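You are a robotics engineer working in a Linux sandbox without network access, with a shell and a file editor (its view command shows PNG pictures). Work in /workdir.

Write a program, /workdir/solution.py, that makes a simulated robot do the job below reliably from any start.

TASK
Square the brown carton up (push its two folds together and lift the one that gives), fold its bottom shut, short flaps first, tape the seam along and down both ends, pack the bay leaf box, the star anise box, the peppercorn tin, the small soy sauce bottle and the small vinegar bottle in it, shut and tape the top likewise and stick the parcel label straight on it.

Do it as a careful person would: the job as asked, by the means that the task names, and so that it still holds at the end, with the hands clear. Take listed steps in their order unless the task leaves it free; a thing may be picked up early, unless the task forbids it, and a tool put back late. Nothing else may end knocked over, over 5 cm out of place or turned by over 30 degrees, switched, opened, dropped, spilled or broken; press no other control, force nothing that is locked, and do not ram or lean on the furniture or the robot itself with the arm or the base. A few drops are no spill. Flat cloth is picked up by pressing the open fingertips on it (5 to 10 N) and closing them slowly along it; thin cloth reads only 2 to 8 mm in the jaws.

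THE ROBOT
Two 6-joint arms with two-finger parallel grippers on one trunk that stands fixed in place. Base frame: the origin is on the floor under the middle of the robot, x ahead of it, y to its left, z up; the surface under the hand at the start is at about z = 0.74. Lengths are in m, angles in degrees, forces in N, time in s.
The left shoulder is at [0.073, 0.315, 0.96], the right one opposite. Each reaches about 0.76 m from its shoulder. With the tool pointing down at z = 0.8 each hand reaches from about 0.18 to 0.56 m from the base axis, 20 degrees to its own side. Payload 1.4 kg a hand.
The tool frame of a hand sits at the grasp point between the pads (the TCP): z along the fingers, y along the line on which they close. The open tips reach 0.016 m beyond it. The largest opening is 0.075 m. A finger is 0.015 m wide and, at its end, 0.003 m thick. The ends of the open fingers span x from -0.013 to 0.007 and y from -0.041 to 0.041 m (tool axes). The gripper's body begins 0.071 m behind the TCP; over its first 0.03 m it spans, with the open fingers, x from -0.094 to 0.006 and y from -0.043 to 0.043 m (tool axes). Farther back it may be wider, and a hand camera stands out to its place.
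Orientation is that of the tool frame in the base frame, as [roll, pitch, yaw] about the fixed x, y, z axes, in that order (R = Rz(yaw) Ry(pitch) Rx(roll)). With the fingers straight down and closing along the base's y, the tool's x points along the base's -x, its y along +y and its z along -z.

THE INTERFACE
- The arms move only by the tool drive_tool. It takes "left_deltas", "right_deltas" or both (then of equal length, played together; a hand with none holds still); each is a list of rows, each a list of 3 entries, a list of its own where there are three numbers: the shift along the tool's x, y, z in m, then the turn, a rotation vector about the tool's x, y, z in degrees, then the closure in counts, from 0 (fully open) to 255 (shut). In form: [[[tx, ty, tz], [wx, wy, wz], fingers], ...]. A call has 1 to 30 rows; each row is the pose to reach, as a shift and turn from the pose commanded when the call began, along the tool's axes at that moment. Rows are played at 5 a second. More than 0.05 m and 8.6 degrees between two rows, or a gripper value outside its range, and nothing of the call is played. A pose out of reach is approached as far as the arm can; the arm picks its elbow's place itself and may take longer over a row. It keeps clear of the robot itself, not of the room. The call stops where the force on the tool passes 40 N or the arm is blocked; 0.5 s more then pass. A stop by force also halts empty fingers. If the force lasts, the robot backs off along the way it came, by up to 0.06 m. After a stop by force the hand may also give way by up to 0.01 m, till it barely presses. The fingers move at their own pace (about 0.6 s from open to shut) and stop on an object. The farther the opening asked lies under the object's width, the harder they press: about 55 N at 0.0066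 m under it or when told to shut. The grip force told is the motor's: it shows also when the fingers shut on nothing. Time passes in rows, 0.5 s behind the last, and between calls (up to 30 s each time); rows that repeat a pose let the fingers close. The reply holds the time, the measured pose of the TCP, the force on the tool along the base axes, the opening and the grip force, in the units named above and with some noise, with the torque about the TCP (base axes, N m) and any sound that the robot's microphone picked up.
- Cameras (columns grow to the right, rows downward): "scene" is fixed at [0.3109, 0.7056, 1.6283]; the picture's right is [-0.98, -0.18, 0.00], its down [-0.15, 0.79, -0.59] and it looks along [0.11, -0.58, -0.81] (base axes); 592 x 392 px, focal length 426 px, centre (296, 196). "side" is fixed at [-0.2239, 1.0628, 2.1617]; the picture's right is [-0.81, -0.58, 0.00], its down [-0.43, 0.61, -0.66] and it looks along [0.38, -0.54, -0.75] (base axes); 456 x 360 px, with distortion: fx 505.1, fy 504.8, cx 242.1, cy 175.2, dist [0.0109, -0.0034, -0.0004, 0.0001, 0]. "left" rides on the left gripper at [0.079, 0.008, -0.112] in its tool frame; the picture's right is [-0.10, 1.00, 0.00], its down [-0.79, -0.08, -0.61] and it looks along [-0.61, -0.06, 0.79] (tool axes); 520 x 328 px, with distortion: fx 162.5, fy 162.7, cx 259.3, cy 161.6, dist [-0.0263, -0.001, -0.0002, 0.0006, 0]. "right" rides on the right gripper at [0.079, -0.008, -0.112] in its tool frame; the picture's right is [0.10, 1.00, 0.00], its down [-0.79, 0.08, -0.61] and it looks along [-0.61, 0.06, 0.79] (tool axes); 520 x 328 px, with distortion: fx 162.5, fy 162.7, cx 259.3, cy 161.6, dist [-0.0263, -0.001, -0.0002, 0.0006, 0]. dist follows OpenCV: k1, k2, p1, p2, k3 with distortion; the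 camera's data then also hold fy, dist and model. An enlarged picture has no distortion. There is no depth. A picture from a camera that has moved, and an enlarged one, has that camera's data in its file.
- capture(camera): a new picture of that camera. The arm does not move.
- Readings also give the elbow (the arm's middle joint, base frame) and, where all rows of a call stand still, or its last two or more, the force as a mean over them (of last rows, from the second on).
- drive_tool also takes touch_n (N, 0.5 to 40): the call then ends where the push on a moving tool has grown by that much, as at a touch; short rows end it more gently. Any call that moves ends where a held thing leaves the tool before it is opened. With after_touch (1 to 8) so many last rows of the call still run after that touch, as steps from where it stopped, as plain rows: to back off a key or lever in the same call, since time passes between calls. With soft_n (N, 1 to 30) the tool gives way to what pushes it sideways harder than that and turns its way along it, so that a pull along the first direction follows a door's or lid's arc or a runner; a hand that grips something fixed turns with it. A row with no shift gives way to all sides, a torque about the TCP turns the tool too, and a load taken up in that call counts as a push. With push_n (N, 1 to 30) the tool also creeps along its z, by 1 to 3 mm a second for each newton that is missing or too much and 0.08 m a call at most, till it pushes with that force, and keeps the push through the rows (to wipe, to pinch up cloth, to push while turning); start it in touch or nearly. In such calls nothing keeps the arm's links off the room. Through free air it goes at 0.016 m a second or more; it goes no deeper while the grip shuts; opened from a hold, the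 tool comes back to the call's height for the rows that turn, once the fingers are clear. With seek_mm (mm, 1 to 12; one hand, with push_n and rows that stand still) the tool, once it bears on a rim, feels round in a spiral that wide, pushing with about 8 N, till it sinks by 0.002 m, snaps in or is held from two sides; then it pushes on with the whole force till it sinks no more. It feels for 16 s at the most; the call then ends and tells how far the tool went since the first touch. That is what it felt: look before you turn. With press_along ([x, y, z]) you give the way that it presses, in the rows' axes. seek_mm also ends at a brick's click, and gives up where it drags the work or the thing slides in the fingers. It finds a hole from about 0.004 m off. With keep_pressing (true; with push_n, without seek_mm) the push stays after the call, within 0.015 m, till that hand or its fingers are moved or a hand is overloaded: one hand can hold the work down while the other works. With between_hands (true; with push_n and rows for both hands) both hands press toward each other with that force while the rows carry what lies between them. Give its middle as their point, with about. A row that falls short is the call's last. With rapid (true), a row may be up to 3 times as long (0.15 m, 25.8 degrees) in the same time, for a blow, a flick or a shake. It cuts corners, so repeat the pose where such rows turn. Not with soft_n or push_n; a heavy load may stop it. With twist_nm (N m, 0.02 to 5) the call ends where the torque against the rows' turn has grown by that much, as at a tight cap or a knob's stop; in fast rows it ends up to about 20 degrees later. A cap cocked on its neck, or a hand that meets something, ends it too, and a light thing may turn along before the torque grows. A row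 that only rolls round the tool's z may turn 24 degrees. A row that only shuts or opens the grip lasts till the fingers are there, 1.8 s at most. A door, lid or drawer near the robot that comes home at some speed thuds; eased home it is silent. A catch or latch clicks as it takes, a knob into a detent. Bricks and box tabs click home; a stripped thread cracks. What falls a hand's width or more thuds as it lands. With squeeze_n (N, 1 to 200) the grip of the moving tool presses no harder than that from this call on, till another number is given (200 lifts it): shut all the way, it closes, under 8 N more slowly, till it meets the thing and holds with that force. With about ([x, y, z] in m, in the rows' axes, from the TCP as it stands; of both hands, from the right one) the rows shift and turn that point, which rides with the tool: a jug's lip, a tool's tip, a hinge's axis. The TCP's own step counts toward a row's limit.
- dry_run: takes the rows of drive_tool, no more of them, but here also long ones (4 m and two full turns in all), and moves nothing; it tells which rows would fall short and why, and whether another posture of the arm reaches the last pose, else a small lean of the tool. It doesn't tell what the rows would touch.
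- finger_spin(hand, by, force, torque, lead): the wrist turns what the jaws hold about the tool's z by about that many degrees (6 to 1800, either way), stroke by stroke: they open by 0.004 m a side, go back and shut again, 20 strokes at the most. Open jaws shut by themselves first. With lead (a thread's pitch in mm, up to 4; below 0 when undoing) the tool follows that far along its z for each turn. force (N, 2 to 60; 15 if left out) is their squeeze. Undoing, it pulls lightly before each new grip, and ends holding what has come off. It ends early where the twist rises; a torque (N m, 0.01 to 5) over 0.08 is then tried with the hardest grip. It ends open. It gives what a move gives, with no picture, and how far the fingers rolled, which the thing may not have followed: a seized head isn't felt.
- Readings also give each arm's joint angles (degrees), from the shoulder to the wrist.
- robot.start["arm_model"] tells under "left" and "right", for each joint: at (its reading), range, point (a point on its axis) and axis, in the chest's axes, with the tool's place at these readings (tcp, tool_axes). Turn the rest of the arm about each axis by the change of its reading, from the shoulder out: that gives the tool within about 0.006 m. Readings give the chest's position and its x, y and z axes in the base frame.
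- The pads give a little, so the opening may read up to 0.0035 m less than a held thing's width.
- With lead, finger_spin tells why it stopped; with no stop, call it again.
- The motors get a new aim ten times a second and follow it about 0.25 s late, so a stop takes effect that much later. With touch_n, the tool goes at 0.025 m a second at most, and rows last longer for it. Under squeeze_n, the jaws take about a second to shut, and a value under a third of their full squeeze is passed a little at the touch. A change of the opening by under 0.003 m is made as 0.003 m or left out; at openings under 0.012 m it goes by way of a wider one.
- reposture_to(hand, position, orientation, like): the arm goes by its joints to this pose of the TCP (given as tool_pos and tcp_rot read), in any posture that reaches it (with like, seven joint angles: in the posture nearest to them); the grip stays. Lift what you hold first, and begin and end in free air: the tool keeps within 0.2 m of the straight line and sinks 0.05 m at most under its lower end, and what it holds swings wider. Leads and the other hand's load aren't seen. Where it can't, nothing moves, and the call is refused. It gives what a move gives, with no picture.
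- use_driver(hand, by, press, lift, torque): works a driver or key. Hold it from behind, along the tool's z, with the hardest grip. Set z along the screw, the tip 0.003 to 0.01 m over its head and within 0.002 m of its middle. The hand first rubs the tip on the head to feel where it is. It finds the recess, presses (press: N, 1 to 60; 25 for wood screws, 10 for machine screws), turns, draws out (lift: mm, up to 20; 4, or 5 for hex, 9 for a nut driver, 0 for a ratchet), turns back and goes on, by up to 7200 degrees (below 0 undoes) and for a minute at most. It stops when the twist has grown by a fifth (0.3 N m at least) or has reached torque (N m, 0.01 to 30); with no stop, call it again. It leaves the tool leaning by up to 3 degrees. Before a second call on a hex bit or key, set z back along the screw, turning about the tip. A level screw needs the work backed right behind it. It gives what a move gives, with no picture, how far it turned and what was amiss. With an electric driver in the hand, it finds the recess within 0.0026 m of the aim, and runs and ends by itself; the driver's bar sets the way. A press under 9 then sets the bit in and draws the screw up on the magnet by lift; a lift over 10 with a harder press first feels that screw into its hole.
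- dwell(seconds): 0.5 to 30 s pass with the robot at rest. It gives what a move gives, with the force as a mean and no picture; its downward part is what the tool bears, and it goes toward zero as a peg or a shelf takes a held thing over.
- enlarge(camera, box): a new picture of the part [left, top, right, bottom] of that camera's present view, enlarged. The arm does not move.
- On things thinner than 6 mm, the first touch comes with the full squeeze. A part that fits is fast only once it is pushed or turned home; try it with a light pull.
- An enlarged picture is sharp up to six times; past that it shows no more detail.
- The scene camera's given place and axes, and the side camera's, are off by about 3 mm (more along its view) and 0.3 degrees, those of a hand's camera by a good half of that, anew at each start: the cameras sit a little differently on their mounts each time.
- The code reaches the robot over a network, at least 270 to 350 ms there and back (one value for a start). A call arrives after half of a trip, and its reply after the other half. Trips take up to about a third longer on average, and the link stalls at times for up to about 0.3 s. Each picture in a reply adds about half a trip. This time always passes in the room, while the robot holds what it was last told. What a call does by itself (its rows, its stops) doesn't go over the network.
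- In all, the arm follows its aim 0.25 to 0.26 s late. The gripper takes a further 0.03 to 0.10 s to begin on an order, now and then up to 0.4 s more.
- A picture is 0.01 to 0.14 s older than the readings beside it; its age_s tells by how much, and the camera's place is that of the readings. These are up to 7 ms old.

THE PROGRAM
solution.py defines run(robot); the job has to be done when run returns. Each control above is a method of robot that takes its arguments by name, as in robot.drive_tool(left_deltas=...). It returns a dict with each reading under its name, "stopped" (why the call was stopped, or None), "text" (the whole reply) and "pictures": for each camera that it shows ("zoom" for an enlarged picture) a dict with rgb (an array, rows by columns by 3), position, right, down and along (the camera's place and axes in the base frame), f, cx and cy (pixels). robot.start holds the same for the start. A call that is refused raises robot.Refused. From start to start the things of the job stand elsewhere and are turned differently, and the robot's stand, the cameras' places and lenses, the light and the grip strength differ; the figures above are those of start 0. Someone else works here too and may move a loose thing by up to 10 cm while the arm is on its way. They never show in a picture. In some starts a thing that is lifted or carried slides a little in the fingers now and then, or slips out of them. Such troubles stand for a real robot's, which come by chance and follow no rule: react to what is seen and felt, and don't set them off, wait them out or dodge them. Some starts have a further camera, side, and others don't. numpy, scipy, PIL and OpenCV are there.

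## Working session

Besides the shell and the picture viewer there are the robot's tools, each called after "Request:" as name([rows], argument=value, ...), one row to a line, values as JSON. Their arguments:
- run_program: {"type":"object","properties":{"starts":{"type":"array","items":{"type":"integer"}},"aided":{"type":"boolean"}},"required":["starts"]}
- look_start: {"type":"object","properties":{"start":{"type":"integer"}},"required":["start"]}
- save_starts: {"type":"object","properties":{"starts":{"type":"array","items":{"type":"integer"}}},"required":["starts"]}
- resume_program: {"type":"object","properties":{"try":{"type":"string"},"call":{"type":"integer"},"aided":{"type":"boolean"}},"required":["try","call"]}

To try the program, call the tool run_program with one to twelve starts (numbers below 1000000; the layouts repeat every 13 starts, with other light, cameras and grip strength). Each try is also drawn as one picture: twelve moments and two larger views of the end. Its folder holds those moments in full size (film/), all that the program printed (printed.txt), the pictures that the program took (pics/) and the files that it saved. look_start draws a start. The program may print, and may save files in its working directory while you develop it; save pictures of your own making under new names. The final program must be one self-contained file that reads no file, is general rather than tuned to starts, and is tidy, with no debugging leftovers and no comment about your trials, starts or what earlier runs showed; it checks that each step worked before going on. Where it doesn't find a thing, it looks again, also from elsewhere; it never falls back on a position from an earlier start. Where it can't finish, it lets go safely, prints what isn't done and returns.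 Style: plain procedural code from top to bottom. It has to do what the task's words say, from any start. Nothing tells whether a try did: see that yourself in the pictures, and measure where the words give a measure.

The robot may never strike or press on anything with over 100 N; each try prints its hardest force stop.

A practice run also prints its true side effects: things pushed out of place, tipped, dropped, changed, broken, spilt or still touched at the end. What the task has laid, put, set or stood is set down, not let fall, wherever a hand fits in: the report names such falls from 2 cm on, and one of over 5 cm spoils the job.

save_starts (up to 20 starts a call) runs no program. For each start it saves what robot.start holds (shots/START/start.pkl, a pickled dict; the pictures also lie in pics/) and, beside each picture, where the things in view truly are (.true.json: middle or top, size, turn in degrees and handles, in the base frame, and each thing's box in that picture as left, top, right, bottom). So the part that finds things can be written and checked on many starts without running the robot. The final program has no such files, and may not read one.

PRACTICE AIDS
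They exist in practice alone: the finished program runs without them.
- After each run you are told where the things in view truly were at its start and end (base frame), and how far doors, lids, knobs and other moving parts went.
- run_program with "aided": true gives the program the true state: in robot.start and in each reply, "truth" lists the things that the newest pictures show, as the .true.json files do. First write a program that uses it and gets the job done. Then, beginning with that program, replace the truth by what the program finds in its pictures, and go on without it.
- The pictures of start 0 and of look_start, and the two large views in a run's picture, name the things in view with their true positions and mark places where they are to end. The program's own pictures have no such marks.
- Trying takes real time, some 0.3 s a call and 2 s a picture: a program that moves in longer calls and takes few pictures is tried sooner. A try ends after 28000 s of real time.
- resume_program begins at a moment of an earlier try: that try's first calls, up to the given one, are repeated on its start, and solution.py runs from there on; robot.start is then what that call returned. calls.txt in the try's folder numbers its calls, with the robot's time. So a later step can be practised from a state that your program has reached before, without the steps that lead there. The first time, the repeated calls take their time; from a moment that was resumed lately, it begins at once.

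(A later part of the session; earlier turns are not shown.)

View /workdir/tmp/montG.jpg

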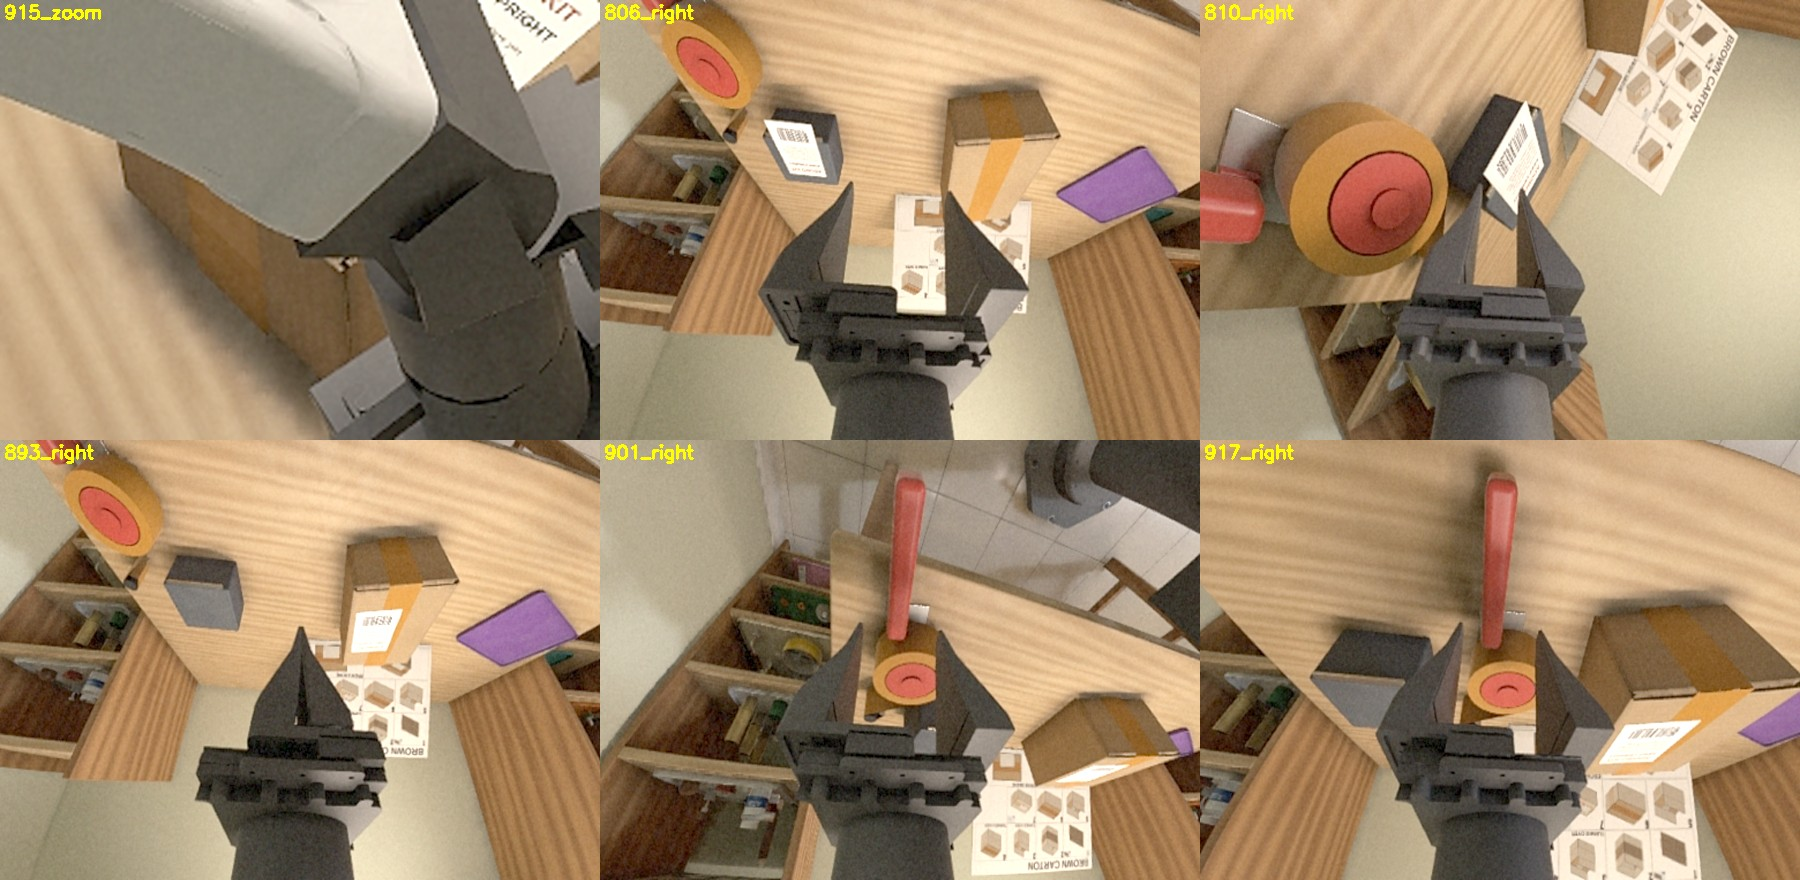

